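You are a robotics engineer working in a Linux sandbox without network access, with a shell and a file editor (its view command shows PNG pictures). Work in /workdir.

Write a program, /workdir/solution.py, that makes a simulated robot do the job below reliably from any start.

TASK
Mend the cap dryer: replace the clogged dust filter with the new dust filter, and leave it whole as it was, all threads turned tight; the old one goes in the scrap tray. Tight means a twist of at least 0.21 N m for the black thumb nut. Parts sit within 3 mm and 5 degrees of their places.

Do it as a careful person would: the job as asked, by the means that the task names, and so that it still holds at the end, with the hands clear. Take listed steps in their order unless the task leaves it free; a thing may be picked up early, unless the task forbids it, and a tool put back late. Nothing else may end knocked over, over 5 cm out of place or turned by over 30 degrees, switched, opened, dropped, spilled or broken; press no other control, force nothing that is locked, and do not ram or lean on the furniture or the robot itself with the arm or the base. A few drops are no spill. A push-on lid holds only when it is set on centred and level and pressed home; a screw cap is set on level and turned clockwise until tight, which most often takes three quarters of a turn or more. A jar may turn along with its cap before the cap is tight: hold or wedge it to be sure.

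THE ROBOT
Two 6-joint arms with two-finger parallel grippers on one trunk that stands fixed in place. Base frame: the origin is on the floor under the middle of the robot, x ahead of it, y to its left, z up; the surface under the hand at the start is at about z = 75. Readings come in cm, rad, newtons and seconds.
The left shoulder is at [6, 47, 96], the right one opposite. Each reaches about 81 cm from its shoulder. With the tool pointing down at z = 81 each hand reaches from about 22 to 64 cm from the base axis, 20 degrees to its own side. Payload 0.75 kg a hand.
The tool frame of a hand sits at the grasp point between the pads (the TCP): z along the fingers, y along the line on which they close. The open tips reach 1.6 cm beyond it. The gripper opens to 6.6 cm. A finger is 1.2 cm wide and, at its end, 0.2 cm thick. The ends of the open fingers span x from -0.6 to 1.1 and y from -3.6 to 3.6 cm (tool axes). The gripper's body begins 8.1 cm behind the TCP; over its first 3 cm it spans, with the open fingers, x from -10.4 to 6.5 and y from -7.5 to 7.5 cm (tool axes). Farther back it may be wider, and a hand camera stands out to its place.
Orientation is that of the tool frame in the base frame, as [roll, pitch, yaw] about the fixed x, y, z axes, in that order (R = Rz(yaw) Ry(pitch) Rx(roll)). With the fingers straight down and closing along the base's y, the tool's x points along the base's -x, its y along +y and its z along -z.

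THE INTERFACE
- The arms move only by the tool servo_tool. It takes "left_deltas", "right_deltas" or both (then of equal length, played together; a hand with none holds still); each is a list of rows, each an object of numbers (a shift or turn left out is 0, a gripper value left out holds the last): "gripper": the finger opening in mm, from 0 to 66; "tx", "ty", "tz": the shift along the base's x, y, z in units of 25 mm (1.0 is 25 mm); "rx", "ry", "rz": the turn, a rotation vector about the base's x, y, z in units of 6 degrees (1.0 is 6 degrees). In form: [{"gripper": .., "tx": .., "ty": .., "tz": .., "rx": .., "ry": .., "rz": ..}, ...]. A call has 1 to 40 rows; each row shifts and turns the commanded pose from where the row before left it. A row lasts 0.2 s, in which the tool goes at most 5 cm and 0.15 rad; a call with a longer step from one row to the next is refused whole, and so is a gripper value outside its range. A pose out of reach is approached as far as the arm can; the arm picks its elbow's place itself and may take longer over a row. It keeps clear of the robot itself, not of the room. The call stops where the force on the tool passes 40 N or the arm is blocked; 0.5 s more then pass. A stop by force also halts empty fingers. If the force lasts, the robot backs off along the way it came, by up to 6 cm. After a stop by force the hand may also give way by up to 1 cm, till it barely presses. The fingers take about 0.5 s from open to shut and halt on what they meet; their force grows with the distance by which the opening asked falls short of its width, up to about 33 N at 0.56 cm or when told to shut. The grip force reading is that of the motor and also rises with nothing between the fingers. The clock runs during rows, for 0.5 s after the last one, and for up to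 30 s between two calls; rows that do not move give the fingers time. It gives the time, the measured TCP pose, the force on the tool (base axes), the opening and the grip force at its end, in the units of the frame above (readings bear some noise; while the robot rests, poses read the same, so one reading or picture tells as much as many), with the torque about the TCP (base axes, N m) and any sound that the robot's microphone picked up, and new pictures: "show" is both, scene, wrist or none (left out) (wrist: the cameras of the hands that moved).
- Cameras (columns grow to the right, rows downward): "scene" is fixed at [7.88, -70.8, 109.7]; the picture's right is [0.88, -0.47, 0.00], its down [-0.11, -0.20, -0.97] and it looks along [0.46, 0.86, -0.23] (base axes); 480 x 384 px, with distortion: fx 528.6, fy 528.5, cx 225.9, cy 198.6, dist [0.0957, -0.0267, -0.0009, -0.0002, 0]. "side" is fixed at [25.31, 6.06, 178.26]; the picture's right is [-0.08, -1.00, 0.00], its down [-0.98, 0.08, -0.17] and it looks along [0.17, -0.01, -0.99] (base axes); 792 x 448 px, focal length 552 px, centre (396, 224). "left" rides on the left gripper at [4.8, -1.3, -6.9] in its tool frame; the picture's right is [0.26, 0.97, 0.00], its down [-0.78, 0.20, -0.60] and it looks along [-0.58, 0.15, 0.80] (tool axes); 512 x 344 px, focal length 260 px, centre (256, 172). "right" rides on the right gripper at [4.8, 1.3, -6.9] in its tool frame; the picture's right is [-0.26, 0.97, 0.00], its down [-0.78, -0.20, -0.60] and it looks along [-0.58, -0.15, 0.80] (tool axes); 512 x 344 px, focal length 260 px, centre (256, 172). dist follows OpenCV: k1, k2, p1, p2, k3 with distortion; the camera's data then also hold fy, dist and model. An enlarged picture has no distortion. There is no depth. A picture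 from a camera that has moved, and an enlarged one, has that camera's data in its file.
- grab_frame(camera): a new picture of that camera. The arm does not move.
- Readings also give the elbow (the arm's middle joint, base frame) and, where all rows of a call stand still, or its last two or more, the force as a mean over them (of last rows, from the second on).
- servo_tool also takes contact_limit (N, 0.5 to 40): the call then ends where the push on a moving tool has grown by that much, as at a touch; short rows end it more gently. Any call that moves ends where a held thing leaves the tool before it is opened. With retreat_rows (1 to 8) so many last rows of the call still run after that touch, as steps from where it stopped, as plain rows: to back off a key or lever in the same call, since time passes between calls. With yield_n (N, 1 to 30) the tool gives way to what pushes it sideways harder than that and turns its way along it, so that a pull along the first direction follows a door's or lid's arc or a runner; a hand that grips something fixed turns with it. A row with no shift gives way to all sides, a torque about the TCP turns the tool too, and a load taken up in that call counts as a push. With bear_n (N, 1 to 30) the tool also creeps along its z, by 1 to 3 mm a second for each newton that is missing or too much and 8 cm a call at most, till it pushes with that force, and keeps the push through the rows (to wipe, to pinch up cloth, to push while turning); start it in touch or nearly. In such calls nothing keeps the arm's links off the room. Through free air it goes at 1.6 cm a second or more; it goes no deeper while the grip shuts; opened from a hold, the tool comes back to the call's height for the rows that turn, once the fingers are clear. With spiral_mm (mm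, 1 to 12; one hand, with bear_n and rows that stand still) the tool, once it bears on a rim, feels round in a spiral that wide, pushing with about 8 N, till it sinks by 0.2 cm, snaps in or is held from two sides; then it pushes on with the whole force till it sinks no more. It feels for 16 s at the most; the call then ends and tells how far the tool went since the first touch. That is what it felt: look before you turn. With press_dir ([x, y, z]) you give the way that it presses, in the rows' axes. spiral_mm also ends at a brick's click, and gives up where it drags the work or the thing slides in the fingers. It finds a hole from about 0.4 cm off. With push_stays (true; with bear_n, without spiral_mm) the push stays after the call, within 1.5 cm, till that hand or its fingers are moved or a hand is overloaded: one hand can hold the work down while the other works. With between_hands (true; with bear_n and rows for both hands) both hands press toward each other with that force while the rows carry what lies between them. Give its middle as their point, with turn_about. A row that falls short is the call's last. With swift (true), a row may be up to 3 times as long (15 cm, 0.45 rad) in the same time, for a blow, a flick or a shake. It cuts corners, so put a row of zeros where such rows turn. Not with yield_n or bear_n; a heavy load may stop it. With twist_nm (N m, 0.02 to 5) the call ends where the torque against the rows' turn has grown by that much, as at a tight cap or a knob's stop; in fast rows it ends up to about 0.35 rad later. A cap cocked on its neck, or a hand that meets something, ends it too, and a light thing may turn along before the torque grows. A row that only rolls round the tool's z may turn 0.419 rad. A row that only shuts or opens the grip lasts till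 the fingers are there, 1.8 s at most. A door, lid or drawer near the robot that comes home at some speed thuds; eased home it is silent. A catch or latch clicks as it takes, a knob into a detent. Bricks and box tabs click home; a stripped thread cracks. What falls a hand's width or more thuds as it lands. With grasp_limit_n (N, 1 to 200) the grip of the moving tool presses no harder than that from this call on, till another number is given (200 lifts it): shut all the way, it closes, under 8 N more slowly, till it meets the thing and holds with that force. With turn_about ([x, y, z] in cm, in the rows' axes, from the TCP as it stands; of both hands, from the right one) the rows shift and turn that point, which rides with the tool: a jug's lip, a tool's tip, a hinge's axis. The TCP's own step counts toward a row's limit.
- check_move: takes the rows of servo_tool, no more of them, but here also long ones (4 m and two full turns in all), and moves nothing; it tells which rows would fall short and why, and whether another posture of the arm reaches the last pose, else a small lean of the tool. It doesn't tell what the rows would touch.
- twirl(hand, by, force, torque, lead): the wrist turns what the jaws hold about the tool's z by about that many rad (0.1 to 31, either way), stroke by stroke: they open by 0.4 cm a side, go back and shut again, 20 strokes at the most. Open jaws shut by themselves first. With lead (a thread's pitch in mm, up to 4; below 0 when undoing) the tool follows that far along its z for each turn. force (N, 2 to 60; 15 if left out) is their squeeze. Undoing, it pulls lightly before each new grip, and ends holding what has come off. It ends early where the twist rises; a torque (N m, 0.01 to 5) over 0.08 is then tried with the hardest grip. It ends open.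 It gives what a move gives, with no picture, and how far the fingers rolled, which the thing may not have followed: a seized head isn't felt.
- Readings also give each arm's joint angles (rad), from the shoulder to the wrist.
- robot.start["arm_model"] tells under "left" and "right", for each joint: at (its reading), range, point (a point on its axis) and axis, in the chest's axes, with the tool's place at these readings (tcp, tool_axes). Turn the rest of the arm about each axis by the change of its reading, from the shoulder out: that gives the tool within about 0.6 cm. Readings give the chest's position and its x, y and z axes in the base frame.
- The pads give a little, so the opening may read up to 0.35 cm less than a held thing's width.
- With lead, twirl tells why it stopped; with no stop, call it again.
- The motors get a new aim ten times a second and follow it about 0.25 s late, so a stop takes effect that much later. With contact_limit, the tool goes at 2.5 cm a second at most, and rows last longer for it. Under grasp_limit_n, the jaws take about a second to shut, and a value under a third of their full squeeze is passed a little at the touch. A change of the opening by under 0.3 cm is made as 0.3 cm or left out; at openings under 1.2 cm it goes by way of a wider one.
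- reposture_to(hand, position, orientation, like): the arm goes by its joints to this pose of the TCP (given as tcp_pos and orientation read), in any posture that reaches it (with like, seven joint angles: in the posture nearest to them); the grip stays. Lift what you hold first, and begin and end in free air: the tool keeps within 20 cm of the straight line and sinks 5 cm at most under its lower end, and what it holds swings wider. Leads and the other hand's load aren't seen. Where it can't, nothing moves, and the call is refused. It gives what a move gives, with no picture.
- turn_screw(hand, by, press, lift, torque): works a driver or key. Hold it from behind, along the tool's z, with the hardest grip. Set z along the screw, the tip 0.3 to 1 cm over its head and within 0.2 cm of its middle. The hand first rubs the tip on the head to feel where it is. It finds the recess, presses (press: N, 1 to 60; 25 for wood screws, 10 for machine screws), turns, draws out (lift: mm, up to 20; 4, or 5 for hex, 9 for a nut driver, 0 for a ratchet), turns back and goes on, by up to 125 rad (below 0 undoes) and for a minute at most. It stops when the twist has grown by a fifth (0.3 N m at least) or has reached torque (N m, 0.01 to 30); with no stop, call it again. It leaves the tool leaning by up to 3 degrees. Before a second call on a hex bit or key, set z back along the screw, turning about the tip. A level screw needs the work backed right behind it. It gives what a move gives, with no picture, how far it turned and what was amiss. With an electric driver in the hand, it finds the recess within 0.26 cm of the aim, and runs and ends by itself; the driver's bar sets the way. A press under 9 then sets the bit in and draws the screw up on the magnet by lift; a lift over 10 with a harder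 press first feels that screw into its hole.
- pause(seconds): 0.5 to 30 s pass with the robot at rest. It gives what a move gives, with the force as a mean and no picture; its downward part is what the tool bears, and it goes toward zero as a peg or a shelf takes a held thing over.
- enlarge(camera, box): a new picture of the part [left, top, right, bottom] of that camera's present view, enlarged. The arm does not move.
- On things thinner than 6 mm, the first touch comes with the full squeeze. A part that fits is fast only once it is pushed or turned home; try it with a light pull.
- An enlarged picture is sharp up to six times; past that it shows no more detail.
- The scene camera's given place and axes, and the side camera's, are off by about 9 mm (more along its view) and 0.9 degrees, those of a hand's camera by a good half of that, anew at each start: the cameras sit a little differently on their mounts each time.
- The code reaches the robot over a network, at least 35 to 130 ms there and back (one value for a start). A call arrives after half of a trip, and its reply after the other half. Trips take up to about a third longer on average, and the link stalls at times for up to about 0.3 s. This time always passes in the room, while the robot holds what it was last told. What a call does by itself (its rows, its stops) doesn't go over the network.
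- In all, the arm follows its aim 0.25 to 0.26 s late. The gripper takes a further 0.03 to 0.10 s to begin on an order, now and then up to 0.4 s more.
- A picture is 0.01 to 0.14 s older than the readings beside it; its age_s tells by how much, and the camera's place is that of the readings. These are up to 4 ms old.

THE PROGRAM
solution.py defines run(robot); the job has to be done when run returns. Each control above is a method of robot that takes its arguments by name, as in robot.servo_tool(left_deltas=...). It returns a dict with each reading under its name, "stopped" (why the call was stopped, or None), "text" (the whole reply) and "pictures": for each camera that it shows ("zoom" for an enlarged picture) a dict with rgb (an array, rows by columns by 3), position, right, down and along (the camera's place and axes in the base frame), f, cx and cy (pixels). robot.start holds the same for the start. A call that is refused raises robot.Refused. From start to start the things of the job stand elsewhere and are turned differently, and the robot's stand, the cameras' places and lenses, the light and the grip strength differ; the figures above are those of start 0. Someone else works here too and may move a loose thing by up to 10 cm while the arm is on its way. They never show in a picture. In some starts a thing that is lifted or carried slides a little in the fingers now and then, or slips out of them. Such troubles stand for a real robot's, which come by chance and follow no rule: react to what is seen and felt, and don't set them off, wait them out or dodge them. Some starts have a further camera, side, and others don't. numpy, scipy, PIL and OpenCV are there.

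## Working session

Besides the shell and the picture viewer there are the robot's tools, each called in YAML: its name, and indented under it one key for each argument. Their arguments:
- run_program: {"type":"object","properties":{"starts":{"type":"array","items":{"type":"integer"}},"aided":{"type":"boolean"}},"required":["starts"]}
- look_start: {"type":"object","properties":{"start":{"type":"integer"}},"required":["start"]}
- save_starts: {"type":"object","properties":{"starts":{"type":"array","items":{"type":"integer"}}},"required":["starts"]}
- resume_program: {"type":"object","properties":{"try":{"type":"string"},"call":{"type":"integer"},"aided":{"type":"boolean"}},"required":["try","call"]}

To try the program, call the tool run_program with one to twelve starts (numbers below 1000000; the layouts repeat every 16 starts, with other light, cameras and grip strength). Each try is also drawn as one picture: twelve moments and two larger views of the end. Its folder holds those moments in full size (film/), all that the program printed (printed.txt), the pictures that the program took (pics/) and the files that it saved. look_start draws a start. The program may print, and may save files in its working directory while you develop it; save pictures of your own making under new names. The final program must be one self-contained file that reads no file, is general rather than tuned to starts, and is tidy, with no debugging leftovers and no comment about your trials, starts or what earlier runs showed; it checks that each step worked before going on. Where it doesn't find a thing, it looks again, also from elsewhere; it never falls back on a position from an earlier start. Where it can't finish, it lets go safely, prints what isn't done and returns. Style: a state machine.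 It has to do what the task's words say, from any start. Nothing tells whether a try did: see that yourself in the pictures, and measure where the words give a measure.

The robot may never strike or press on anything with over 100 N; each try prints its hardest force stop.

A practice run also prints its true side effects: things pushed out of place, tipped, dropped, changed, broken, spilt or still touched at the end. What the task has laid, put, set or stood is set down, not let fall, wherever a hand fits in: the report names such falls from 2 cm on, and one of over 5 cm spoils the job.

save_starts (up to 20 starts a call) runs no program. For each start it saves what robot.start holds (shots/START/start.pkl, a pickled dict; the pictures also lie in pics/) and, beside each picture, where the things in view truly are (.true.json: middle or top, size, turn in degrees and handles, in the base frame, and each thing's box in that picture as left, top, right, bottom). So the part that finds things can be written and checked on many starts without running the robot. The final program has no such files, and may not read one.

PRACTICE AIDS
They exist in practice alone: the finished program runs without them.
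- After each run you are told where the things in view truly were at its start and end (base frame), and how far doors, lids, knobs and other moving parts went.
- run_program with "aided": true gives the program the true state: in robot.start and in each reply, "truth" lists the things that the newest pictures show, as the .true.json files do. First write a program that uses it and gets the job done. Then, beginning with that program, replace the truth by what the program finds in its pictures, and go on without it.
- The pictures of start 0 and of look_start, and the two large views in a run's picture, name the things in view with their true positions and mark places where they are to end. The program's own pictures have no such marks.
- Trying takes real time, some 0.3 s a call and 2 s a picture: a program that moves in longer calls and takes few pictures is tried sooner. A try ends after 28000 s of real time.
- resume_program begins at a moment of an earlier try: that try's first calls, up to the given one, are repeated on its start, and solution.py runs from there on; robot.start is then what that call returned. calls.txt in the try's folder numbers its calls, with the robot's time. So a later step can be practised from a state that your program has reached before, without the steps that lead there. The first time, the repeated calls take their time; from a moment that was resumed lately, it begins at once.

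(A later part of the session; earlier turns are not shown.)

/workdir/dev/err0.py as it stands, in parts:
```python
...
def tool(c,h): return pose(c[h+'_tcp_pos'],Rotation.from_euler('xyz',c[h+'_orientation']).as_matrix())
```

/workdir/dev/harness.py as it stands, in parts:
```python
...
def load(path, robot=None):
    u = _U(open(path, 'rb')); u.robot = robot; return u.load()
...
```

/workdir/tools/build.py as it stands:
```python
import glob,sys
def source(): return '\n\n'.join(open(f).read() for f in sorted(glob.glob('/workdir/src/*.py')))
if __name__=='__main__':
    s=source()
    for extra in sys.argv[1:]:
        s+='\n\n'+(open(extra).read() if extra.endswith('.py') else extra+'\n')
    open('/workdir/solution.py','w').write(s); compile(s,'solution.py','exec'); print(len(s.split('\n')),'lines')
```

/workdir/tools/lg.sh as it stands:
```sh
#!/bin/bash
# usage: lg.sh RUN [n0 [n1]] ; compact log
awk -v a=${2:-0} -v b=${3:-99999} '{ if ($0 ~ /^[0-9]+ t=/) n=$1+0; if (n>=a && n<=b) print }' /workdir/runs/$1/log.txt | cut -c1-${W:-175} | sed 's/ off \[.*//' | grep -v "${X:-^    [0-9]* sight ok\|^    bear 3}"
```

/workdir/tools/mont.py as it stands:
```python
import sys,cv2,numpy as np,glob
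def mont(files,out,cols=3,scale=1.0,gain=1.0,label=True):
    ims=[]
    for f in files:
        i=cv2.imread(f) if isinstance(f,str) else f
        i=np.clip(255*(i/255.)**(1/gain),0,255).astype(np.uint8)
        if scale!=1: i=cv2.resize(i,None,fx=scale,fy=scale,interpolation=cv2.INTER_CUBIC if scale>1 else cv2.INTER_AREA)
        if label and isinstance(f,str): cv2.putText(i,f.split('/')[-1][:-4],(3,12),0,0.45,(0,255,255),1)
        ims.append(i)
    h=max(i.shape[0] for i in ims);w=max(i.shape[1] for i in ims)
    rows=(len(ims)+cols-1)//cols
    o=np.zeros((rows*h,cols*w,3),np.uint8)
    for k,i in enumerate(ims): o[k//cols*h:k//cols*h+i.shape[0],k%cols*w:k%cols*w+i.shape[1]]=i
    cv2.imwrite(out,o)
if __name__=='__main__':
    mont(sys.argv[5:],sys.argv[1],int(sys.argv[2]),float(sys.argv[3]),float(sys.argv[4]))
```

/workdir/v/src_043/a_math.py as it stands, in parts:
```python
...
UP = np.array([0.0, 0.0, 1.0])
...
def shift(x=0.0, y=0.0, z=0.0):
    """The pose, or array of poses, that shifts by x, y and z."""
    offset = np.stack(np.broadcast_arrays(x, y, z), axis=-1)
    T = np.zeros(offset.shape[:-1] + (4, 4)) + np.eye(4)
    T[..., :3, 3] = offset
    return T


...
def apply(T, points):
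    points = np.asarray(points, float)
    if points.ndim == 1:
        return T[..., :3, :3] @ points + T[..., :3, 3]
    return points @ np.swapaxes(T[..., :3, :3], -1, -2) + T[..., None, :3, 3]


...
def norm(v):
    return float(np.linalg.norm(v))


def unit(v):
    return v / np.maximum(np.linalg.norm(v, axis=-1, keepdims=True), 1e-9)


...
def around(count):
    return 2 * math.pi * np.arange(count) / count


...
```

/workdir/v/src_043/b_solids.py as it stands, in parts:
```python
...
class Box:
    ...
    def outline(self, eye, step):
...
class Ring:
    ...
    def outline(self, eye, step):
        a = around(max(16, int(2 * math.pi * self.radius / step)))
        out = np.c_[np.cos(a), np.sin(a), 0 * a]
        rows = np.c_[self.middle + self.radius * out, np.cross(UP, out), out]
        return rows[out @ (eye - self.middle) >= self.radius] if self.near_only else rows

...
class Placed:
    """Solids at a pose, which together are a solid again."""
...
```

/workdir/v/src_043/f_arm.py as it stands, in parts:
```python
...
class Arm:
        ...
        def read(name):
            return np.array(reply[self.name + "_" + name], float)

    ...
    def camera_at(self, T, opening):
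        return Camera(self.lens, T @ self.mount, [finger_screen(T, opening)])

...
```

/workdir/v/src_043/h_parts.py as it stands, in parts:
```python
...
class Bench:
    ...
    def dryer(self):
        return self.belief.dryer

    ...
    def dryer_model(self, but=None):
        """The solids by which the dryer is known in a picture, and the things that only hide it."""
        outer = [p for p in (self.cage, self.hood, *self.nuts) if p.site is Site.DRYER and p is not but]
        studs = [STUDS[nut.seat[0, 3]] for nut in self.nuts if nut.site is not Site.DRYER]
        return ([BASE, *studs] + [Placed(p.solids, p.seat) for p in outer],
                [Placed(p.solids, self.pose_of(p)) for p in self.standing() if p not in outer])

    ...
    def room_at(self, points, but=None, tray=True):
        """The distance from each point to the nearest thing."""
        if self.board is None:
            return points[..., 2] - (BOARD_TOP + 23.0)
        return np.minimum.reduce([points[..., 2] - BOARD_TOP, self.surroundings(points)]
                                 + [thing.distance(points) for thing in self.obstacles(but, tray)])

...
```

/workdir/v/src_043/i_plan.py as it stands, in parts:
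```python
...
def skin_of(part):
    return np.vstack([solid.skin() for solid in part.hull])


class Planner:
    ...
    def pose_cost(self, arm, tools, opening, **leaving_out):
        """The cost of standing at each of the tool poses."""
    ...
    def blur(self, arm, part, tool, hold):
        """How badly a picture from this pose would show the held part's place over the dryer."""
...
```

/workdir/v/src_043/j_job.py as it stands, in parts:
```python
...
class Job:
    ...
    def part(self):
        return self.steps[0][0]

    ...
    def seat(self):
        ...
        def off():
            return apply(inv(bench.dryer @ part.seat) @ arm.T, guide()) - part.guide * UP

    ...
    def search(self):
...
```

```bash
cd /workdir && W=170 tools/lg.sh 043_start134 | tail -90
```

```text
1067 t=1745 real=2298 SEAT air hood 
    1069 inspect_hold 0.77/184 [ 0.03 -0.    0.01] [-0.  -0.2 -0.3] at [48.23  9.31 89.17] tilt 0.3 0.6s
    1077 inspect_hold 0.72/174 [-0.02  0.   -0.  ] [0.  0.1 0.3] at [48.05  9.48 84.13] tilt 0.3 0.5s
    1077 sight FAILED 0.81/13 tool rel [0. 0. 0.] [0. 0. 0.] dryer [48.24  9.55 76.  ] 79.1
    steer [ 0.08  0.05 -0.38] [-0.  -0.2 -0. ] -> [ 0.02  0.04 -0.23] [-0.  -0.1 -0. ] 2
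    pressed [ 0.07 -0.03 -1.52] [-0.3 -0.6 -0.6] part in dryer [-0.11 -0.22  5.91] F [ 7.  -6.5 10.5] 4.4s
    bear 4.0 4 t: 1779.5
    pressed [ 0.03 -0.13  0.01] [-0.3 -0.4  0.6] part in dryer [-0.29 -0.36  5.92] F [ 8.7 -7.1  7.3] 16.7s
    pressed [-0.02 -0.   -0.01] [-0. -0. -0.] part in dryer [-0.29 -0.35  5.91] F [ 3.6 -2.8  5.7] 2.2s
1084 t=1782 real=2355 RECOVER air hood !!!!!! the air hood doesn't find its seat
    1087 inspect_hold 0.73/176 [0.02 0.06 0.07] [ 0.3 -0.2 -0.6] at [47.91  9.48 87.75] tilt 0.4 0.5s
1087 t=1786 real=2364 CARRY air hood 
1088 t=1788 real=2366 SEAT air hood 
    1090 inspect_hold 0.70/169 [ 0.01 -0.    0.  ] [-0. -0.  0.] at [48.1   9.35 89.  ] tilt 0.1 0.7s
    1090 sight FAILED 0.67/12 tool rel [0. 0. 0.] [0. 0. 0.] dryer [48.24  9.55 76.  ] 79.1
1090 t=1788 real=2369 RECOVER air hood !!!!!! the dryer can't be made out
    1093 inspect_hold 0.73/176 [0. 0. 0.] [ 0. -0. -0.] at [48.16  9.3  89.86] tilt 0.3 0.7s
1093 t=1792 real=2374 CARRY air hood 
1101 t=1810 real=2391 SET_DOWN air hood 
    1103 inspect_hold 0.79/190 [-0.01 -0.    0.02] [-0.1  0.1 -0.4] at [29.42  2.83 78.02] tilt 0.3 0.5s
    pressed [ 0.03 -0.04 -0.05] [-0.2 -0.1 -0.1] part in dryer [-10.26  17.01   0.36] F [ 1.1 -1.5  4.9] 2.1s
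1105 t=1814 real=2398 RELEASE air hood 
    1110 find_loose 0.90/148 [0.11 0.02 0.47] [ 0.5 -1.   0.2] at [29.69  2.71 76.27] tilt 1.1 1.0s
1110 t=1820 real=2404 CHOOSE air hood 
1110 t=1820 real=2404 LOOK_ROUND air hood 
1110 t=1820 real=2404 PLAN air hood 
1110 t=1820 real=2406 APPROACH air hood left -> DRYER lean 10
    1113 find_loose 0.91/133 [0.08 0.04 0.45] [ 0.5 -1.2  0. ] at [29.77  2.76 76.25] tilt 1.2 1.3s
    1116 find_loose 0.87/146 [-0.04 -0.05  0.46] [ 0.4 -1.1 -0.1] at [29.73  2.7  76.26] tilt 1.1 1.1s
1116 t=1828 real=2416 GRASP air hood 
    1121 find_loose 0.81/205 [-0.07 -0.03  0.47] [ 0.4 -1.1  0.1] at [29.67  2.67 76.27] tilt 1.1 0.8s
1122 t=1836 real=2423 LIFT air hood 
    1127 inspect_hold 0.78/190 [0.02 0.04 0.03] [ 0.1 -0.1 -0.2] at [29.68  2.54 79.03] tilt 1.2 0.6s
1127 t=1840 real=2429 CARRY air hood 
1130 t=1848 real=2437 SEAT air hood 
    1132 inspect_hold 0.77/188 [-0.01  0.   -0.02] [0.  0.1 0.6] at [48.23  9.59 89.08] tilt 0.2 0.7s
    1132 sight FAILED 0.76/16 tool rel [0. 0. 0.] [0. 0. 0.] dryer [48.24  9.55 76.  ] 79.1
1132 t=1849 real=2441 RECOVER air hood !!!!!! the dryer can't be made out
    1135 inspect_hold 0.77/187 [-0. -0.  0.] [-0. -0. -0.] at [48.22  9.57 89.97] tilt 0.3 0.4s
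1135 t=1852 real=2445 CARRY air hood 
1136 t=1854 real=2446 SEAT air hood 
    1138 inspect_hold 0.73/178 [0. 0. 0.] [-0. -0. -0.] at [48.34  9.45 88.86] tilt 0.2 0.4s
    1143 inspect_hold 0.80/193 [-0. -0.  0.] [ 0.  -0.   0.1] at [48.15  9.6  83.85] tilt 0.1 0.4s
    1143 sight FAILED 0.44/8 tool rel [0. 0. 0.] [0. 0. 0.] dryer [48.25  9.54 76.  ] 79.2
    steer [-0.09 -0.03 -0.65] [ 0.3  0.4 -0.1] -> [-0.01 -0.06 -0.81] [ 0.2  0.2 -0.1] 4
    pressed [ 0.41  0.01 -0.31] [-0.7 -0.7  0.2] part in dryer [ 0.03 -0.58  7.7 ] F [ 1.5 -2.1  3.1] 4.3s
    bear 4.0 4 t: 1887.5
    pressed [ 0.4  -0.01 -0.23] [-0.1 -1.1  1.1] part in dryer [ 0.11 -1.22  7.48] F [-4.6  7.1  7.1] 17.1s
1152 t=1888 real=2503 RECOVER air hood !!!!!! the air hood has slid off its seat
    1155 inspect_hold 0.72/173 [-0.78  0.02  0.11] [ 0.1  3.9 -0.9] at [47.97  9.38 87.3 ] tilt 3.4 0.6s
1155 t=1891 real=2511 CARRY air hood 
1159 t=1898 real=2520 SEAT air hood 
    1161 inspect_hold 0.78/175 [-0.15  0.16 -0.  ] [0.8 0.8 0.2] at [40.43 17.54 89.96] tilt 1.4 0.6s
    1168 inspect_hold 0.76/157 [-0.63  0.44  0.05] [ 2.3  3.2 -0.1] at [47.78  9.99 84.58] tilt 2.9 0.7s
    1168 sight FAILED 1.00/14 tool rel [0. 0. 0.] [0. 0. 0.] dryer [48.21  9.56 76.01] 78.9
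    steer [ 0.05 -0.11 -0.07] [-0.  -0.  -0.1] -> [-0.03 -0.03  0.31] [0.2 0.1 0.2] 4
    pressed [ 0.14 -0.06 -0.88] [-0.6 -0.9 -0.3] part in dryer [-0.09 -0.37  6.01] F [ 6.2 -5.9  6.7] 4.3s
    bear 4.0 4 t: 1936.1
    pressed [ 0.18  0.28 -0.  ] [-1.5 -0.2 -0.4] part in dryer [-0.09 -0.59  6.02] F [-9.   0.9  9.5] 16.8s
    pressed [0.04 0.01 0.01] [-0.1  0.1  0. ] part in dryer [-0.1  -0.62  6.03] F [-7.6  1.2  7.9] 2.2s
1178 t=1938 real=2591 RECOVER air hood !!!!!! the air hood doesn't find its seat
    1181 inspect_hold 0.75/150 [-0.32  0.25  0.05] [1.2 1.6 0. ] at [49.62 11.52 87.2 ] tilt 1.6 0.6s
1181 t=1942 real=2599 CARRY air hood 
1189 t=1961 real=2616 SET_DOWN air hood 
    1191 inspect_hold 0.76/154 [0.   0.   0.01] [-0.   0.1  0.1] at [29.57  2.79 78.41] tilt 0.3 0.6s
    pressed [ 0.01 -0.1  -0.18] [-0.3  0.1  0.2] part in dryer [-10.49  17.     0.34] F [ 0.6 -1.2  5.7] 4.4s
1194 t=1968 real=2626 RELEASE air hood 
    1199 find_loose 0.85/94 [0.03 0.13 0.51] [ 0.7 -0.7  0.3] at [29.54  2.66 76.31] tilt 1.0 0.8s
1199 t=1973 real=2632 CHOOSE air hood 
1199 t=1973 real=2632 LOOK_ROUND air hood 
1199 t=1973 real=2632 PLAN air hood 
1199 t=1973 real=2634 APPROACH air hood left -> DRYER lean 10
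    1202 find_loose 0.90/124 [0.09 0.04 0.53] [ 0.8 -0.8  0. ] at [29.63  2.7  76.33] tilt 1.2 1.3s
    1205 find_loose 0.84/174 [-0.04 -0.06  0.54] [ 0.7 -0.8 -0. ] at [29.59  2.64 76.34] tilt 1.0 1.0s
1205 t=1982 real=2642 GRASP air hood 
    1210 find_loose 0.82/207 [-0.02 -0.05  0.55] [ 0.8 -0.8 -0.1] at [29.57  2.59 76.35] tilt 1.1 0.9s
1213 t=1991 real=2648 LIFT air hood 
    1217 inspect_hold 0.76/183 [ 0.04  0.09 -0.01] [ 0.4 -0.4 -0.2] at [29.63  2.45 78.89] tilt 1.1 0.7s
1217 t=1994 real=2652 CARRY air hood 
1220 t=2003 real=2659 SEAT air hood 
    1222 inspect_hold 0.74/178 [ 0.   -0.01 -0.02] [-0.   0.   0.6] at [48.23  9.46 89.17] tilt 0.3 0.5s
    1228 inspect_hold 0.79/189 [ 0.02 -0.    0.01] [-0.  -0.1 -0.3] at [48.09  9.6  83.99] tilt 0.1 0.6s
    1228 sight FAILED 0.53/9 tool rel [0. 0. 0.] [0. 0. 0.] dryer [48.19  9.57 76.01] 79.2
    steer [ 0.14 -0.08 -0.85] [-0.1 -0.  -0.5] -> [ 0.09  0.03 -0.98] [ 0.2 -0.  -0.1] 5
    pressed [ 0.17 -0.16 -0.24] [-0.5 -0.9 -0.1] part in dryer [-0.24 -0.33  7.94] F [ 1.2 -1.2  4.6] 4.3s
    ! call 1238 stopped in row 8 (left hand): it sank and bears again, or is held from two sides; the commanded pose is now the measured one []
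    bear 4.0 4 t: 2027.3
    pressed [-0.24  0.35 -1.74] [ 0.2 -0.8 -1. ] part in dryer [ 0.13 -0.2   6.2 ] F [ 6.2 -7.2  5.6] 5.5s
    pressed [ 0. -0.  0.] [ 0.  0. -0.] part in dryer [ 0.13 -0.2   6.2 ] F [ 6.5 -6.3  5.7] 2.2s
1239 t=2030 real=2695 RECOVER air hood !!!!!! the air hood doesn't find its seat
```

```bash
cd /workdir && X=zzz W=200 tools/lg.sh 043_start134 1030 1090; ls runs/043_start134/o10[4-9]*.jpg runs/043_start134/o11[0-6]*.jpg | tr '\n' ' '
```

```text
1031 t=1692 real=2231 SET_DOWN air hood 
    1033 inspect_hold 0.77/187 [0.03 0.04 0.02] [ 0.3 -0.2 -0.7] at [29.58  2.76 78.37] tilt 0.5 0.6s
    bear 3.0 None t: 1697.6
    bear 3.0 None t: 1699.7
    pressed [ 0.04 -0.15 -0.35] [-0.3 -0.2  0.2] part in dryer [-10.47  16.97  -0.03] F [ 1.4 -2.9  5.7] 4.3s
1036 t=1700 real=2242 RELEASE air hood 
    1041 find_loose 0.83/133 [ 0.2  -0.09  0.11] [-0.5 -0.7  0.5] at [29.78  2.4  75.91] tilt 0.9 1.1s
1041 t=1705 real=2248 CHOOSE air hood 
1041 t=1705 real=2248 LOOK_ROUND air hood 
1041 t=1705 real=2248 PLAN air hood 
1041 t=1705 real=2250 APPROACH air hood left -> DRYER lean 10
    1044 find_loose 0.88/129 [ 0.03 -0.04  0.1 ] [-0.5 -0.8 -0. ] at [29.81  2.35 75.9 ] tilt 0.9 1.4s
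    1047 find_loose 0.84/139 [-0.05  0.05  0.11] [-0.5 -0.7 -0.1] at [29.77  2.4  75.91] tilt 0.9 1.0s
1047 t=1714 real=2260 GRASP air hood 
    1052 find_loose 0.76/187 [-0.03  0.07  0.11] [-0.4 -0.8 -0.1] at [29.74  2.47 75.91] tilt 0.9 1.1s
1053 t=1726 real=2273 LIFT air hood 
    1058 inspect_hold 0.79/190 [-0.06  0.05  0.16] [-0.1 -0.  -0.4] at [29.57  2.39 78.41] tilt 0.8 0.7s
1058 t=1731 real=2280 CARRY air hood 
1061 t=1739 real=2289 SEAT air hood 
    1063 inspect_hold 0.73/176 [-0.08  0.01 -0.01] [0.1 0.4 0.6] at [48.09  9.39 89.06] tilt 0.4 0.6s
    1063 sight FAILED 0.62/13 tool rel [0. 0. 0.] [0. 0. 0.] dryer [48.23  9.56 76.  ] 79.1
1063 t=1740 real=2292 RECOVER air hood !!!!!! the dryer can't be made out
    1066 inspect_hold 0.75/180 [ 0. -0. -0.] [ 0. -0. -0.] at [48.04  9.41 90.13] tilt 0.4 0.6s
1066 t=1743 real=2296 CARRY air hood 
1067 t=1745 real=2298 SEAT air hood 
    1069 inspect_hold 0.77/184 [ 0.03 -0.    0.01] [-0.  -0.2 -0.3] at [48.23  9.31 89.17] tilt 0.3 0.6s
    1069 sight ok 0.69/20 tool rel [0.11 0.12 0.41] [-0.2 -0.3 -0.9] dryer [48.24  9.55 76.  ] 79.1
    1077 inspect_hold 0.72/174 [-0.02  0.   -0.  ] [0.  0.1 0.3] at [48.05  9.48 84.13] tilt 0.3 0.5s
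    1077 sight FAILED 0.81/13 tool rel [0. 0. 0.] [0. 0. 0.] dryer [48.24  9.55 76.  ] 79.1
    steer [ 0.08  0.05 -0.38] [-0.  -0.2 -0. ] -> [ 0.02  0.04 -0.23] [-0.  -0.1 -0. ] 2
    bear 3.0 None t: 1760.6
    bear 3.0 None t: 1762.8
    pressed [ 0.07 -0.03 -1.52] [-0.3 -0.6 -0.6] part in dryer [-0.11 -0.22  5.91] F [ 7.  -6.5 10.5] 4.4s
    bear 4.0 4 t: 1779.5
    pressed [ 0.03 -0.13  0.01] [-0.3 -0.4  0.6] part in dryer [-0.29 -0.36  5.92] F [ 8.7 -7.1  7.3] 16.7s
    bear 3.0 None t: 1781.7
    pressed [-0.02 -0.   -0.01] [-0. -0. -0.] part in dryer [-0.29 -0.35  5.91] F [ 3.6 -2.8  5.7] 2.2s
1084 t=1782 real=2355 RECOVER air hood !!!!!! the air hood doesn't find its seat
    1087 inspect_hold 0.73/176 [0.02 0.06 0.07] [ 0.3 -0.2 -0.6] at [47.91  9.48 87.75] tilt 0.4 0.5s
1087 t=1786 real=2364 CARRY air hood 
1088 t=1788 real=2366 SEAT air hood 
    1090 inspect_hold 0.70/169 [ 0.01 -0.    0.  ] [-0. -0.  0.] at [48.1   9.35 89.  ] tilt 0.1 0.7s
    1090 sight FAILED 0.67/12 tool rel [0. 0. 0.] [0. 0. 0.] dryer [48.24  9.55 76.  ] 79.1
1090 t=1788 real=2369 RECOVER air hood !!!!!! the dryer can't be made out
    1093 inspect_hold 0.73/176 [0. 0. 0.] [ 0. -0. -0.] at [48.16  9.3  89.86] tilt 0.3 0.7s
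runs/043_start134/o1041.jpg runs/043_start134/o1044.jpg runs/043_start134/o1047.jpg runs/043_start134/o1052.jpg runs/043_start134/o1058.jpg runs/043_start134/o1063.jpg runs/043_start134/o1066.jpg runs/043_start134/o1069.jpg runs/043_start134/o1077.jpg runs/043_start134/o1087.jpg runs/043_start134/o1090.jpg runs/043_start134/o1093.jpg runs/043_start134/o1103.jpg runs/043_start134/o1110.jpg runs/043_start134/o1113.jpg runs/043_start134/o1116.jpg runs/043_start134/o1121.jpg runs/043_start134/o1127.jpg runs/043_start134/o1132.jpg runs/043_start134/o1135.jpg runs/043_start134/o1138.jpg runs/043_start134/o1143.jpg runs/043_start134/o1155.jpg runs/043_start134/o1161.jpg runs/043_start134/o1168.jpg 
```

```bash
cd /workdir && rm -f v/m.png; R=runs/043_start134; python3 tools/mont.py v/m.png 2 1.0 1.0 $R/o1069.jpg $R/o1077.jpg $R/o1161.jpg $R/o1143.jpg
```

```text
(no output)
```

View /workdir/v/m.png

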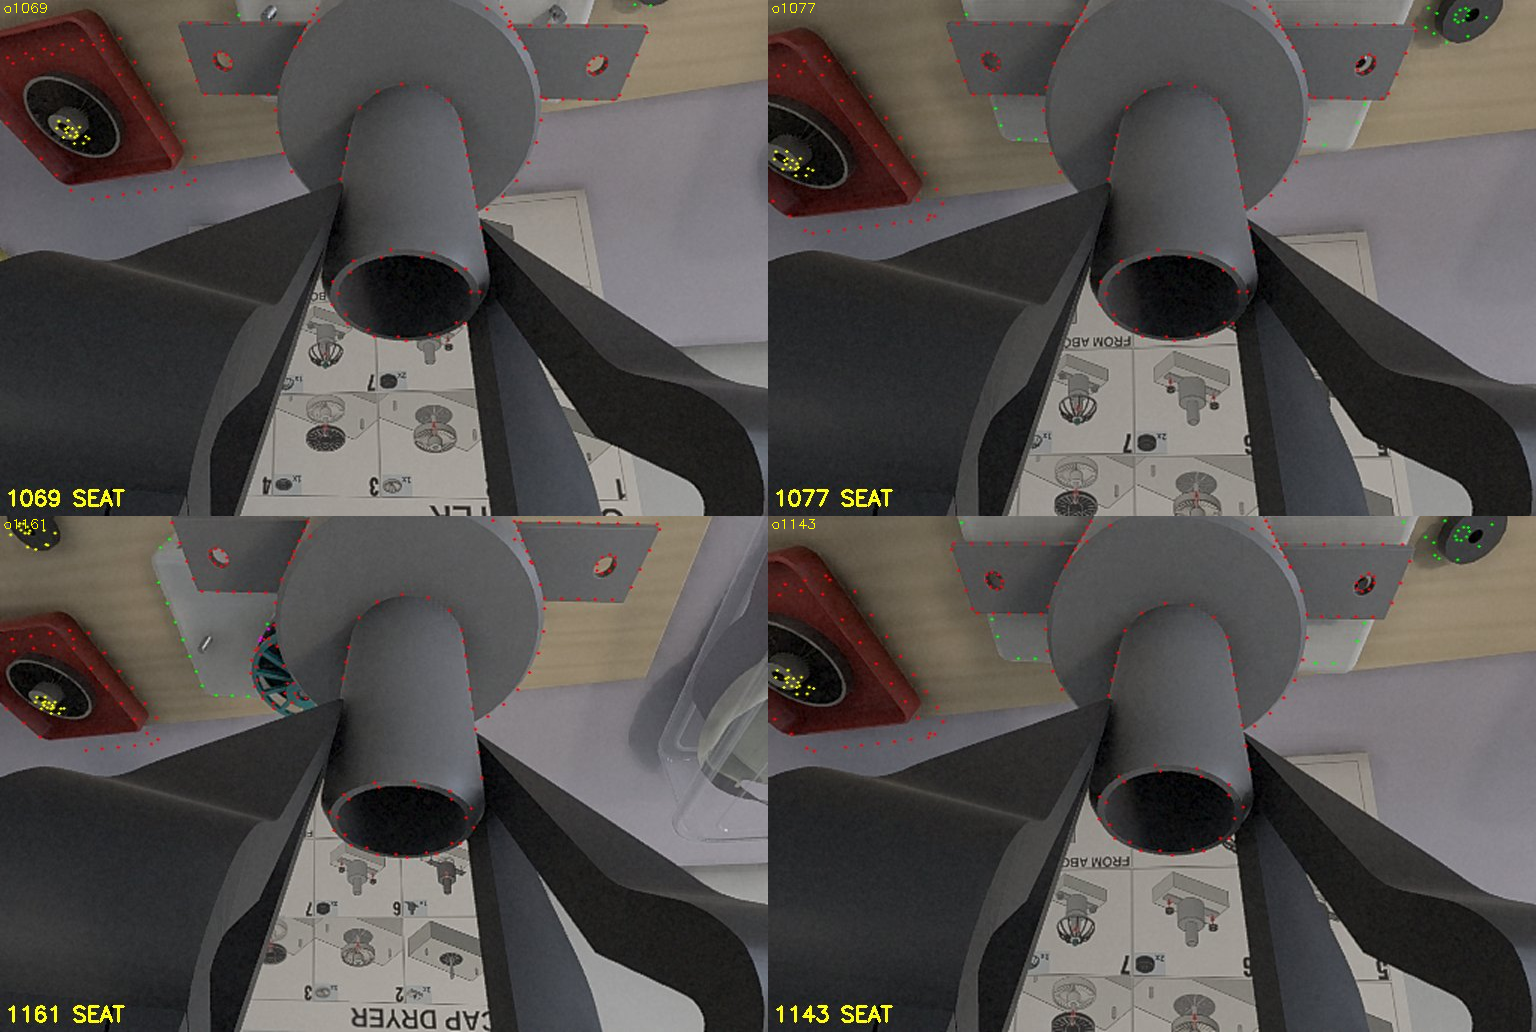

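```bash
cd /workdir && cat > /tmp/c1.py <<'EOF'
exec(open('/workdir/dev/off.py').read())
import re
for run in sorted(glob.glob('/workdir/runs/04[13]_*')):
    L=open(run+'/log.txt').read().split('\n')
    ns=[int(l.split()[0]) for l in L if ' SEAT air hood' in l][:1]
    for n in ns:
        j=load(f'{run}/s{n:04d}.pkl'); p=j.planner; arm=j.arm; part=j.part; hold=j.hold; seat=j.bench.dryer@j.target
        over = shift(z=part.clear - part.seat[2, 3]) @ seat @ inv(hold)
        moves = [(0.0, 0.0, 0.0)] + [(r * math.cos(a), r * math.sin(a), z) for a in around(8) for r, z in ((3.5, 1.0), (7.0, 1.0), (11.0, 1.0))]
        tools = shift(*np.transpose(moves)) @ over
        cost = p.pose_cost(arm, tools, part.width) + 0.04 * np.linalg.norm(moves, axis=1)
        cost[1:][j.bench.room_at(apply(tools[1:] @ hold, skin_of(part))).min(axis=-1) < 1.4] = np.inf
        out=[]
        for k in np.flatnonzero(np.isfinite(cost)):
            camera, held = arm.camera_at(tools[k], part.width), Placed(part.solids, tools[k] @ hold)
            solids, others = j.bench.dryer_model(but=part)
            bars = [Placed(part.hull, held.T)] + [o for o in others if o.solids is not part.solids]
            cnt=len(camera.outline(Placed(solids, j.bench.dryer), bars))
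            b=p.blur(arm,part,tools[k],hold)[0]
            out.append((cost[k]+10*b,'(%.0f,%.0f) c%.1f b%.2f n%d'%(*moves[k][:2],cost[k],b,cnt)))
        print(run[-12:],arm.name,' | '.join(s for _,s in sorted(out)[:9]))
EOF
python3 /tmp/c1.py
```

```text
041_start112 left (0,0) c0.0 b0.15 n30 | (-7,0) c0.3 b0.13 n63 | (-2,-2) c0.1 b0.16 n48 | (-4,0) c0.1 b0.17 n47 | (-2,2) c0.1 b0.18 n27 | (4,0) c0.2 b0.20 n29 | (-5,-5) c0.3 b0.23 n50 | (-0,-4) c0.1 b0.27 n36 | (5,5) c0.3 b0.27 n30
041_start115 right (0,0) c0.0 b0.12 n39 | (4,0) c0.3 b0.12 n54 | (5,-5) c0.3 b0.13 n43 | (-0,-4) c0.1 b0.15 n39 | (0,4) c0.4 b0.14 n34 | (-2,2) c0.1 b0.19 n18 | (-4,0) c0.1 b0.24 n14 | (8,-8) c0.4 b0.25 n21 | (-0,-7) c0.3 b0.28 n35
041_start116 left (0,0) c0.0 b0.13 n41 | (4,0) c0.1 b0.12 n53 | (2,-2) c0.3 b0.12 n56 | (-4,0) c0.1 b0.15 n26 | (-2,-2) c0.1 b0.16 n27 | (0,4) c0.1 b0.17 n27 | (8,8) c0.4 b0.14 n42 | (0,7) c0.3 b0.17 n54 | (0,11) c0.4 b0.18 n59
041_start117 left (0,0) c0.0 b0.16 n27 | (2,2) c0.1 b0.18 n22 | (-2,-2) c0.3 b0.21 n27 | (-5,5) c0.3 b0.21 n35 | (-5,-5) c0.6 b0.22 n32 | (-4,0) c0.2 b0.26 n41 | (-8,8) c0.5 b0.26 n22 | (-7,0) c0.5 b0.27 n43 | (-8,-8) c1.4 b0.18 n38
043_start119 left (0,0) c0.0 b0.17 n19 | (-2,-2) c0.1 b0.22 n14 | (-8,8) c0.4 b0.19 n44 | (2,2) c0.1 b0.23 n17 | (-11,0) c0.4 b0.22 n23 | (-5,5) c0.3 b0.29 n32 | (0,7) c0.3 b0.30 n18 | (-4,0) c0.1 b0.32 n29 | (0,11) c0.4 b0.30 n20
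043_start121 left (0,0) c0.1 b0.16 n22 | (-4,0) c0.1 b0.21 n16 | (2,2) c0.2 b0.27 n12 | (-2,-2) c0.5 b0.28 n20 | (-8,8) c0.4 b0.28 n36 | (-5,-5) c1.1 b0.22 n46 | (-5,5) c0.3 b0.30 n33 | (0,4) c0.1 b0.37 n12 | (-2,2) c0.1 b0.38 n13
043_start127 left (0,0) c0.0 b0.18 n16 | (0,4) c0.1 b0.22 n14 | (-4,0) c0.1 b0.26 n14 | (0,11) c0.4 b0.26 n40 | (0,7) c0.3 b0.28 n39 | (-2,-2) c0.2 b0.30 n16 | (-5,5) c0.3 b0.31 n32 | (-11,0) c0.4 b0.31 n9 | (-5,-5) c0.5 b0.32 n43
043_start129 left (-4,0) c0.1 b0.11 n57 | (0,0) c0.0 b0.15 n25 | (-2,2) c0.1 b0.14 n57 | (-2,-2) c0.1 b0.14 n31 | (-8,8) c0.4 b0.14 n66 | (0,4) c0.1 b0.18 n21 | (-5,5) c0.3 b0.17 n57 | (-11,0) c0.4 b0.16 n47 | (-8,-8) c0.5 b0.17 n34
043_start134 left (0,0) c0.2 b0.15 n24 | (-7,0) c0.3 b0.16 n32 | (-5,5) c0.3 b0.26 n35 | (0,7) c0.3 b0.33 n37 | (0,11) c0.4 b0.32 n37 | (-8,8) c0.4 b0.32 n43 | (-11,0) c0.4 b0.33 n39 | (-5,-5) c0.8 b0.31 n30 | (-2,2) c0.1 b0.38 n8
043_start139 left (-5,-5) c0.3 b0.32 n38 | (0,7) c0.3 b0.33 n37 | (-11,0) c0.4 b0.32 n41 | (-8,-8) c0.4 b0.33 n38 | (-7,0) c0.3 b0.34 n35 | (-5,5) c0.3 b0.36 n29 | (0,11) c0.4 b0.35 n37 | (-8,8) c0.4 b0.38 n19 | (-2,-2) c0.1 b0.43 n8
```

```bash
cd /workdir && cat > /tmp/c2.py <<'EOF'
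import glob,re,collections,numpy as np
D=collections.defaultdict(list)
for f in sorted(glob.glob('/workdir/runs/04[13]_*/log.txt')):
    st=None
    for l in open(f):
        m=re.match(r'\d+ t=\d+ real=\d+ (\w+) (.*)',l)
        if m: st=m.group(1)+' '+(re.search(r'cage|nut|hood|guard|filter',m.group(2)) or [''])[0]
        m=re.search(r'sight (ok|FAILED) (\d\.\d\d)/(\d+) tool rel \[([^\]]*)\]',l)
        if m: D[st].append((int(m.group(3)),m.group(1)=='ok',float(m.group(2)),*map(float,m.group(4).split())))
for k,v in D.items():
    v=np.array(v); print('%-20s n=%3d fail=%2d count pct'%(k,len(v),(v[:,1]==0).sum()),np.percentile(v[:,0],[0,10,50,90]).round(),'share',np.percentile(v[:,2],[10,50]).round(2),'rms',np.sqrt((v[:,3:]**2).mean(0)).round(2))
EOF
python3 /tmp/c2.py; grep -h "pressed" -B0 runs/04[13]_*/log.txt | wc -l; cat > /tmp/c3.py <<'EOF'
import glob,re
for f in sorted(glob.glob('/workdir/runs/04[13]_*/log.txt')):
    st=None; out=[]
    for l in open(f):
        m=re.match(r'\d+ t=\d+ real=\d+ (\w+) (.*)',l)
        if m:
            st=m.group(1)
            if st=='SEAT': out.append('\n   '+re.search(r'cage|nut|hood|guard|charcoal|filter',m.group(2))[0]+':')
        if st=='SEAT':
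            if 'bear 4.0 4' in l: out.append('SP')
            m=re.search(r'pressed \[([^\]]*)\].*part in dryer \[([^\]]*)\] F \[([^\]]*)\] (\S+)',l)
            if m: out.append('[%s](%s)'%(' '.join(m.group(2).split()),m.group(4)))
    print(f.split('/')[3],' '.join(out))
EOF
python3 /tmp/c3.py
```

```text
SURVEY cage          n= 48 fail= 2 count pct [  4. 177. 286. 332.] share [0.67 0.74] rms [0.46 0.47 0.23]
APPROACH cage        n= 20 fail= 0 count pct [201. 221. 293. 336.] share [0.7  0.79] rms [0.11 0.09 0.08]
GRASP cage           n= 10 fail= 0 count pct [195. 207. 260. 324.] share [0.71 0.78] rms [0.01 0.01 0.02]
UNSCREW nut          n= 52 fail= 0 count pct [ 42. 109. 120. 132.] share [0.75 0.82] rms [0.12 0.17 0.06]
APPROACH hood        n= 20 fail= 0 count pct [125. 138. 174. 210.] share [0.74 0.81] rms [0.1  0.16 0.06]
GRASP hood           n= 10 fail= 0 count pct [131. 144. 162. 194.] share [0.73 0.78] rms [0.02 0.03 0.03]
LOOK_ROUND filter    n= 66 fail= 4 count pct [13. 24. 58. 92.] share [0.82 0.88] rms [0.11 0.13 0.1 ]
APPROACH filter      n= 60 fail= 0 count pct [51. 55. 72. 86.] share [0.83 0.9 ] rms [0.11 0.11 0.08]
GRASP filter         n= 30 fail= 0 count pct [46. 53. 70. 86.] share [0.77 0.89] rms [0.02 0.02 0.01]
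SEAT filter          n= 60 fail= 0 count pct [35. 50. 66. 80.] share [0.81 0.86] rms [0.05 0.07 0.06]
RELEASE filter       n= 30 fail= 0 count pct [55. 61. 73. 93.] share [0.82 0.9 ] rms [0.02 0.02 0.03]
SEAT hood            n= 34 fail=13 count pct [ 7. 10. 20. 39.] share [0.61 0.97] rms [0.03 0.04 0.1 ]
RELEASE hood         n=  9 fail= 0 count pct [48. 49. 57. 93.] share [0.73 0.86] rms [0.02 0.02 0.03]
SEAT nut             n= 38 fail= 0 count pct [ 47.  56.  88. 107.] share [0.67 0.75] rms [0.14 0.09 0.09]
RELEASE nut          n= 17 fail= 0 count pct [ 42.  61.  90. 118.] share [0.66 0.73] rms [0.15 0.15 0.04]
SCREW nut            n= 49 fail= 0 count pct [ 36.  50. 102. 114.] share [0.59 0.7 ] rms [0.06 0.13 0.07]
SEAT cage            n= 47 fail= 0 count pct [24. 33. 51. 77.] share [0.65 0.82] rms [0.09 0.08 0.09]
RELEASE cage         n= 11 fail= 0 count pct [30. 37. 55. 73.] share [0.7  0.79] rms [0.01 0.01 0.02]
SEARCH filter        n=  1 fail= 0 count pct [41. 41. 41. 41.] share [0.87 0.87] rms [0.11 0.16 0.02]
SEARCH nut           n= 20 fail= 0 count pct [ 29. 114. 131. 153.] share [0.73 0.76] rms [0.12 0.13 0.11]
LOOK_ROUND cage      n= 18 fail= 0 count pct [ 70.  82. 104. 135.] share [0.75 0.85] rms [0.11 0.16 0.1 ]
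DRAW_OFF nut         n=  1 fail= 0 count pct [51. 51. 51. 51.] share [0.59 0.59] rms [0.13 0.4  0.  ]
363
041_start112 
   filter: [-0.09 -0.03 5.47](11.0s) 
   charcoal: [-0.15 -0.09 7.91](8.7s) 
   filter: [-0.13 -0.02 9.91](6.5s) 
   hood: [-0.29 -0.07 5.45](6.5s) 
   nut: SP [8.21 0.11 6.67](7.9s) 
   nut: SP [-8.3 0.38 6.59](14.3s) 
   cage: [-0.33 -0.07 14.96](4.4s) SP [-0.02 0.08 13.42](7.2s)
041_start115 
   filter: [-0.27 -0.39 11.55](4.3s) SP [-0.13 -0.06 5.53](8.4s) 
   charcoal: [-0.03 -0. 7.98](8.7s) 
   filter: [0.04 -0.07 9.97](8.7s) 
   hood: [0.25 -0.14 5.47](6.6s) 
   nut: SP [8.09 0.1 6.53](7.2s) 
   nut: SP [-8.18 0.03 6.86](10.3s) 
   cage: [-0.19 -0.15 13.39](6.5s)
041_start116 
   filter: [-0.17 -0.18 11.54](4.5s) SP [0.01 -0.09 6.36](10.8s) [0.03 -0.12 5.54](6.8s) 
   charcoal: [-0.01 -0.04 8.01](9.1s) 
   filter: [-0. -0.08 10.03](7.0s) 
   hood: [-0.05 -0.22 5.48](6.8s) 
   nut: SP [8.22 0.1 6.52](7.4s) 
   nut: SP [-8.25 0.1 6.57](4.2s) 
   cage: [-0.05 -0.08 13.41](6.8s)
041_start117 
   filter: [0.04 -0.09 5.51](10.8s) 
   charcoal: [-0.09 -0.41 11.45](4.3s) SP [0.02 0.15 7.96](12.2s) 
   filter: [0.02 -0.09 9.95](8.7s) 
   hood: [0.04 -0.07 5.48](6.5s) 
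   nut: SP [8.51 -1.8 6.08](14.7s)
043_start119 
   filter: [-0.29 -0.23 11.52](4.3s) SP [0.03 0.06 9.17](9.9s) [-0.01 -0.1 5.58](19.5s) 
   charcoal: [-0.22 -0.19 11.56](4.3s) SP [-0.08 -0.03 8.05](9.1s) 
   filter: [-0.02 -0.06 9.99](6.5s) 
   hood: [-0.11 -0.13 5.54](6.5s) 
   nut: SP [8.26 0.06 6.57](7.1s) 
   nut: SP [-8.17 0.27 6.62](6.9s) 
   cage: [-0.21 -0.21 13.4](8.6s) 
   cage: [0.08 -0.06 13.34](6.5s)
043_start121 
   filter: [-0.17 -0.28 11.47](4.5s) SP [0.02 0.06 6.77](12.4s) [-0.01 0.07 5.54](9.2s) 
   charcoal: [0. -0.09 7.96](18.0s) 
   filter: [-0.08 -0.37 11.4](4.5s) SP [-0.07 -0.15 9.95](5.3s) 
   hood: [0. -0.15 5.54](6.7s) 
   nut: SP [8.43 0.05 6.66](17.9s) 
   nut: SP [-8.21 0.24 6.62](4.7s) 
   cage: [0.25 -0.09 13.32](4.4s) 
   cage: [0.02 -0.15 13.32](6.8s)
043_start127 
   filter: [-0.35 -0.28 11.47](4.3s) SP [-0.05 0.04 6.61](12.2s) [-0.04 0.08 5.57](6.5s) 
   charcoal: [-0.1 -0.03 7.96](8.6s) 
   filter: [-0.44 -0.35 11.4](4.3s) SP [-0.08 -0.05 9.96](8.2s) 
   hood: [-0. -0.09 5.42](6.5s) 
   nut: SP [8.25 -0.02 6.51](11.5s) 
   nut: SP [-8.47 0.17 6.63](17.7s) 
   cage: [0.18 -0.08 13.29](6.6s) 
   cage: [-0.26 -0.34 14.96](4.3s) SP [-0.28 -0.22 13.41](4.3s)
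043_start129 
   filter: [-0.01 -0.05 5.49](11.1s) 
   charcoal: [-0.33 -0.31 11.49](4.4s) SP [0.02 0.03 7.97](10.2s) 
   filter: [-0.05 -0.04 10.](6.6s) 
   hood: [-0.35 -0.35 7.18](4.5s) SP [0.01 -0.32 5.65](4.5s) 
   nut: SP [8.37 -0.07 6.68](18.0s) 
   nut: SP [-8.14 -0.14 6.45](18.4s) 
   cage: [-0.18 -0.3 15.01](4.4s) SP [-0.14 -0.09 13.35](9.4s)
043_start134 
   filter: [-0. 0.05 5.47](8.6s) 
   charcoal: [-0.06 -0.02 7.98](10.8s) 
   filter: [0. -0.04 9.96](4.4s) 
   hood: 
   hood: 
   hood: 
   hood: 
   hood: 
   hood: 
   hood: [-0.11 -0.22 5.91](4.4s) SP [-0.29 -0.36 5.92](16.7s) [-0.29 -0.35 5.91](2.2s) 
   hood: 
   hood: 
   hood: [0.03 -0.58 7.7](4.3s) SP [0.11 -1.22 7.48](17.1s) 
   hood: [-0.09 -0.37 6.01](4.3s) SP [-0.09 -0.59 6.02](16.8s) [-0.1 -0.62 6.03](2.2s) 
   hood: [-0.24 -0.33 7.94](4.3s) SP [0.13 -0.2 6.2](5.5s) [0.13 -0.2 6.2](2.2s)
043_start139 
   filter: [-0.03 -0.05 5.47](10.9s) 
   charcoal: [-0.09 -0.43 11.48](4.4s) SP [-0.09 0.06 8.02](11.1s) 
   filter: [-0.07 -0.45 11.36](4.4s) SP [-0.02 -0.02 9.9](7.5s) 
   hood: [-0.08 -0.34 5.38](6.7s) 
   nut: SP [8.35 -1.5 6.08](15.6s) 
   nut: SP [8.47 -0.76 6.84](18.0s) 
   nut: SP [8.14 0.22 6.6](7.0s) 
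   nut: SP [-8.21 0.55 6.59](10.5s) 
   cage: [0.02 -0.15 13.24](6.6s)
```

```bash
cd /workdir && cat > /tmp/c4.py <<'EOF'
exec(open('/workdir/dev/off.py').read())
import re
for run in sorted(glob.glob('/workdir/runs/04[013]_*')):
    L=open(run+'/log.txt').read().split('\n'); st=None
    for i,l in enumerate(L):
        m=re.match(r'(\d+) t=\d+ real=\d+ (\w+) (.*)',l)
        if m:
            st=m.group(2); name=m.group(3)[:14]; n=int(m.group(1)); first=True; sp=False
            if st=='SEAT': j=load(f'{run}/s{n:04d}.pkl')
        if st!='SEAT': continue
        if 'bear 4.0 4' in l: sp=True
        m=re.search(r'pressed \[([^\]]*)\].*part in dryer \[([^\]]*)\] F \[([^\]]*)\] (\S+)',l)
        if m and first:
            first=False
            d,p,F=(np.array(m.group(k).split(),float) for k in (1,2,3))
            arm=j.arm; seat=j.bench.dryer@j.part.seat; tool=j.bench.dryer@shift(z=j.part.entry-j.part.seat[2,3])@j.target@inv(j.hold)
            rad=unit((seat[:3,3]-arm.chain.shoulder)*(1,1,0)); tan=np.cross(UP,rad)
            e=j.bench.dryer[:3,:3]@(p-j.part.seat[:3,3])
            blocked=p[2]>j.part.seat[2,3]+0.5
            if blocked or 'nut' in name:
                print(run[-8:],'%-14s'%name,arm.name[0],'SP' if sp else '  ','reach %.0f'%norm((seat[:3,3]-arm.chain.shoulder)[:2]),'lean rad %.0f tan %.0f'%(np.degrees(tool[:3,2]@rad),np.degrees(tool[:3,2]@tan)),'moved rad %.2f tan %.2f z %.2f'%(d@rad,d@tan,d[2]),'end rad %.2f tan %.2f z %.2f'%(e@rad,e@tan,p[2]),'F rad %.1f tan %.1f z %.1f'%(F@rad,F@tan,F[2]),m.group(4))
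EOF
python3 /tmp/c4.py
```

```text
start104 air hood       l    reach 53 lean rad 7 tan 7 moved rad 0.22 tan -0.02 z -0.39 end rad 0.44 tan 0.02 z 7.14 F rad 4.0 tan -0.4 z 5.1 4.5s
start108 new dust filte l    reach 45 lean rad -4 tan -2 moved rad 0.30 tan 0.00 z -0.32 end rad 0.28 tan 0.02 z 11.49 F rad -0.3 tan -0.1 z 6.7 4.4s
start108 first thumb nu l SP reach 48 lean rad 2 tan 5 moved rad 0.19 tan 0.17 z -0.54 end rad 0.27 tan 0.14 z 7.15 F rad 10.5 tan -0.8 z 7.4 18.0s
start108 dome cage      l    reach 46 lean rad 0 tan 0 moved rad 0.21 tan 0.00 z -0.38 end rad 0.24 tan -0.06 z 15.00 F rad 2.2 tan 0.0 z 5.8 4.4s
_start98 new dust filte l    reach 55 lean rad 10 tan 1 moved rad 0.50 tan 0.04 z -0.60 end rad 0.63 tan 0.06 z 11.47 F rad 1.8 tan -0.9 z 8.4 4.3s
_start98 charcoal filte l    reach 56 lean rad 3 tan 4 moved rad 0.41 tan 0.01 z -0.64 end rad 0.33 tan -0.03 z 11.47 F rad 9.6 tan 1.0 z 8.1 4.3s
_start98 dome cage      l    reach 57 lean rad 17 tan -11 moved rad 0.23 tan 0.02 z -1.01 end rad 0.47 tan 0.03 z 14.91 F rad 8.0 tan 2.4 z 6.8 4.3s
start112 dome cage      l    reach 58 lean rad 19 tan 15 moved rad 0.17 tan 0.00 z -0.40 end rad 0.34 tan 0.02 z 14.96 F rad 6.2 tan -1.4 z 6.4 4.4s
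start115 new dust filte l    reach 65 lean rad 24 tan -16 moved rad 0.39 tan 0.08 z -0.84 end rad 0.44 tan 0.18 z 11.55 F rad 9.4 tan 0.9 z 6.1 4.3s
start116 new dust filte l    reach 46 lean rad -6 tan -8 moved rad 0.21 tan 0.01 z -0.26 end rad 0.25 tan -0.02 z 11.54 F rad 4.0 tan -0.3 z 6.8 4.5s
start117 charcoal filte l    reach 53 lean rad 8 tan -6 moved rad 0.32 tan 0.02 z -0.14 end rad 0.42 tan -0.04 z 11.45 F rad 5.9 tan 0.5 z 6.6 4.3s
start119 new dust filte l    reach 49 lean rad 0 tan 0 moved rad 0.29 tan 0.04 z -0.29 end rad 0.37 tan -0.04 z 11.52 F rad -1.1 tan 0.5 z 7.6 4.3s
start119 charcoal filte l    reach 49 lean rad -10 tan 0 moved rad 0.21 tan -0.01 z -0.27 end rad 0.29 tan -0.02 z 11.56 F rad 5.6 tan -0.2 z 7.0 4.3s
start121 new dust filte l    reach 52 lean rad 0 tan 0 moved rad 0.29 tan -0.01 z -0.29 end rad 0.32 tan -0.09 z 11.47 F rad -1.0 tan 0.4 z 4.6 4.5s
start121 filter guard   l    reach 52 lean rad -0 tan 0 moved rad 0.28 tan 0.02 z -0.56 end rad 0.38 tan 0.02 z 11.40 F rad 6.1 tan 0.4 z 7.2 4.5s
start127 new dust filte l    reach 49 lean rad -3 tan -4 moved rad 0.35 tan -0.03 z -0.60 end rad 0.45 tan -0.02 z 11.47 F rad 2.0 tan 0.0 z 10.1 4.3s
start127 filter guard   l    reach 49 lean rad -0 tan -0 moved rad 0.55 tan -0.01 z -0.38 end rad 0.56 tan -0.02 z 11.40 F rad 3.3 tan 0.2 z 6.9 4.3s
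start127 dome cage      l    reach 49 lean rad 0 tan -0 moved rad 0.20 tan 0.01 z -1.09 end rad 0.41 tan 0.06 z 14.96 F rad 3.5 tan 0.4 z 5.2 4.3s
start129 charcoal filte l    reach 53 lean rad 2 tan -10 moved rad 0.43 tan 0.05 z -0.25 end rad 0.45 tan -0.01 z 11.49 F rad -1.3 tan 0.2 z 5.3 4.4s
start129 air hood       l    reach 53 lean rad 7 tan 13 moved rad 0.26 tan -0.11 z -0.46 end rad 0.49 tan 0.00 z 7.18 F rad -1.0 tan 0.9 z 1.0 4.5s
start129 dome cage      l    reach 51 lean rad 2 tan -4 moved rad 0.14 tan 0.05 z -0.82 end rad 0.37 tan 0.05 z 15.01 F rad 12.8 tan -0.1 z 9.2 4.4s
start134 air hood       l    reach 56 lean rad 10 tan 2 moved rad 0.30 tan 0.28 z -0.31 end rad 0.48 tan 0.32 z 7.70 F rad 2.5 tan -0.6 z 3.1 4.3s
start134 air hood       l    reach 56 lean rad 13 tan 5 moved rad 0.14 tan 0.05 z -0.88 end rad 0.36 tan 0.11 z 6.01 F rad 8.6 tan -0.3 z 6.7 4.3s
start134 air hood       l    reach 56 lean rad 10 tan 3 moved rad 0.23 tan -0.01 z -0.24 end rad 0.41 tan -0.04 z 7.94 F rad 1.7 tan -0.1 z 4.6 4.3s
start139 charcoal filte l    reach 55 lean rad 18 tan 16 moved rad 0.40 tan -0.09 z -0.27 end rad 0.44 tan -0.00 z 11.48 F rad -1.6 tan 0.2 z 5.5 4.4s
start139 filter guard   l    reach 55 lean rad 10 tan 2 moved rad 0.40 tan 0.01 z -0.80 end rad 0.45 tan 0.02 z 11.36 F rad 2.1 tan 0.6 z 11.7 4.4s
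```

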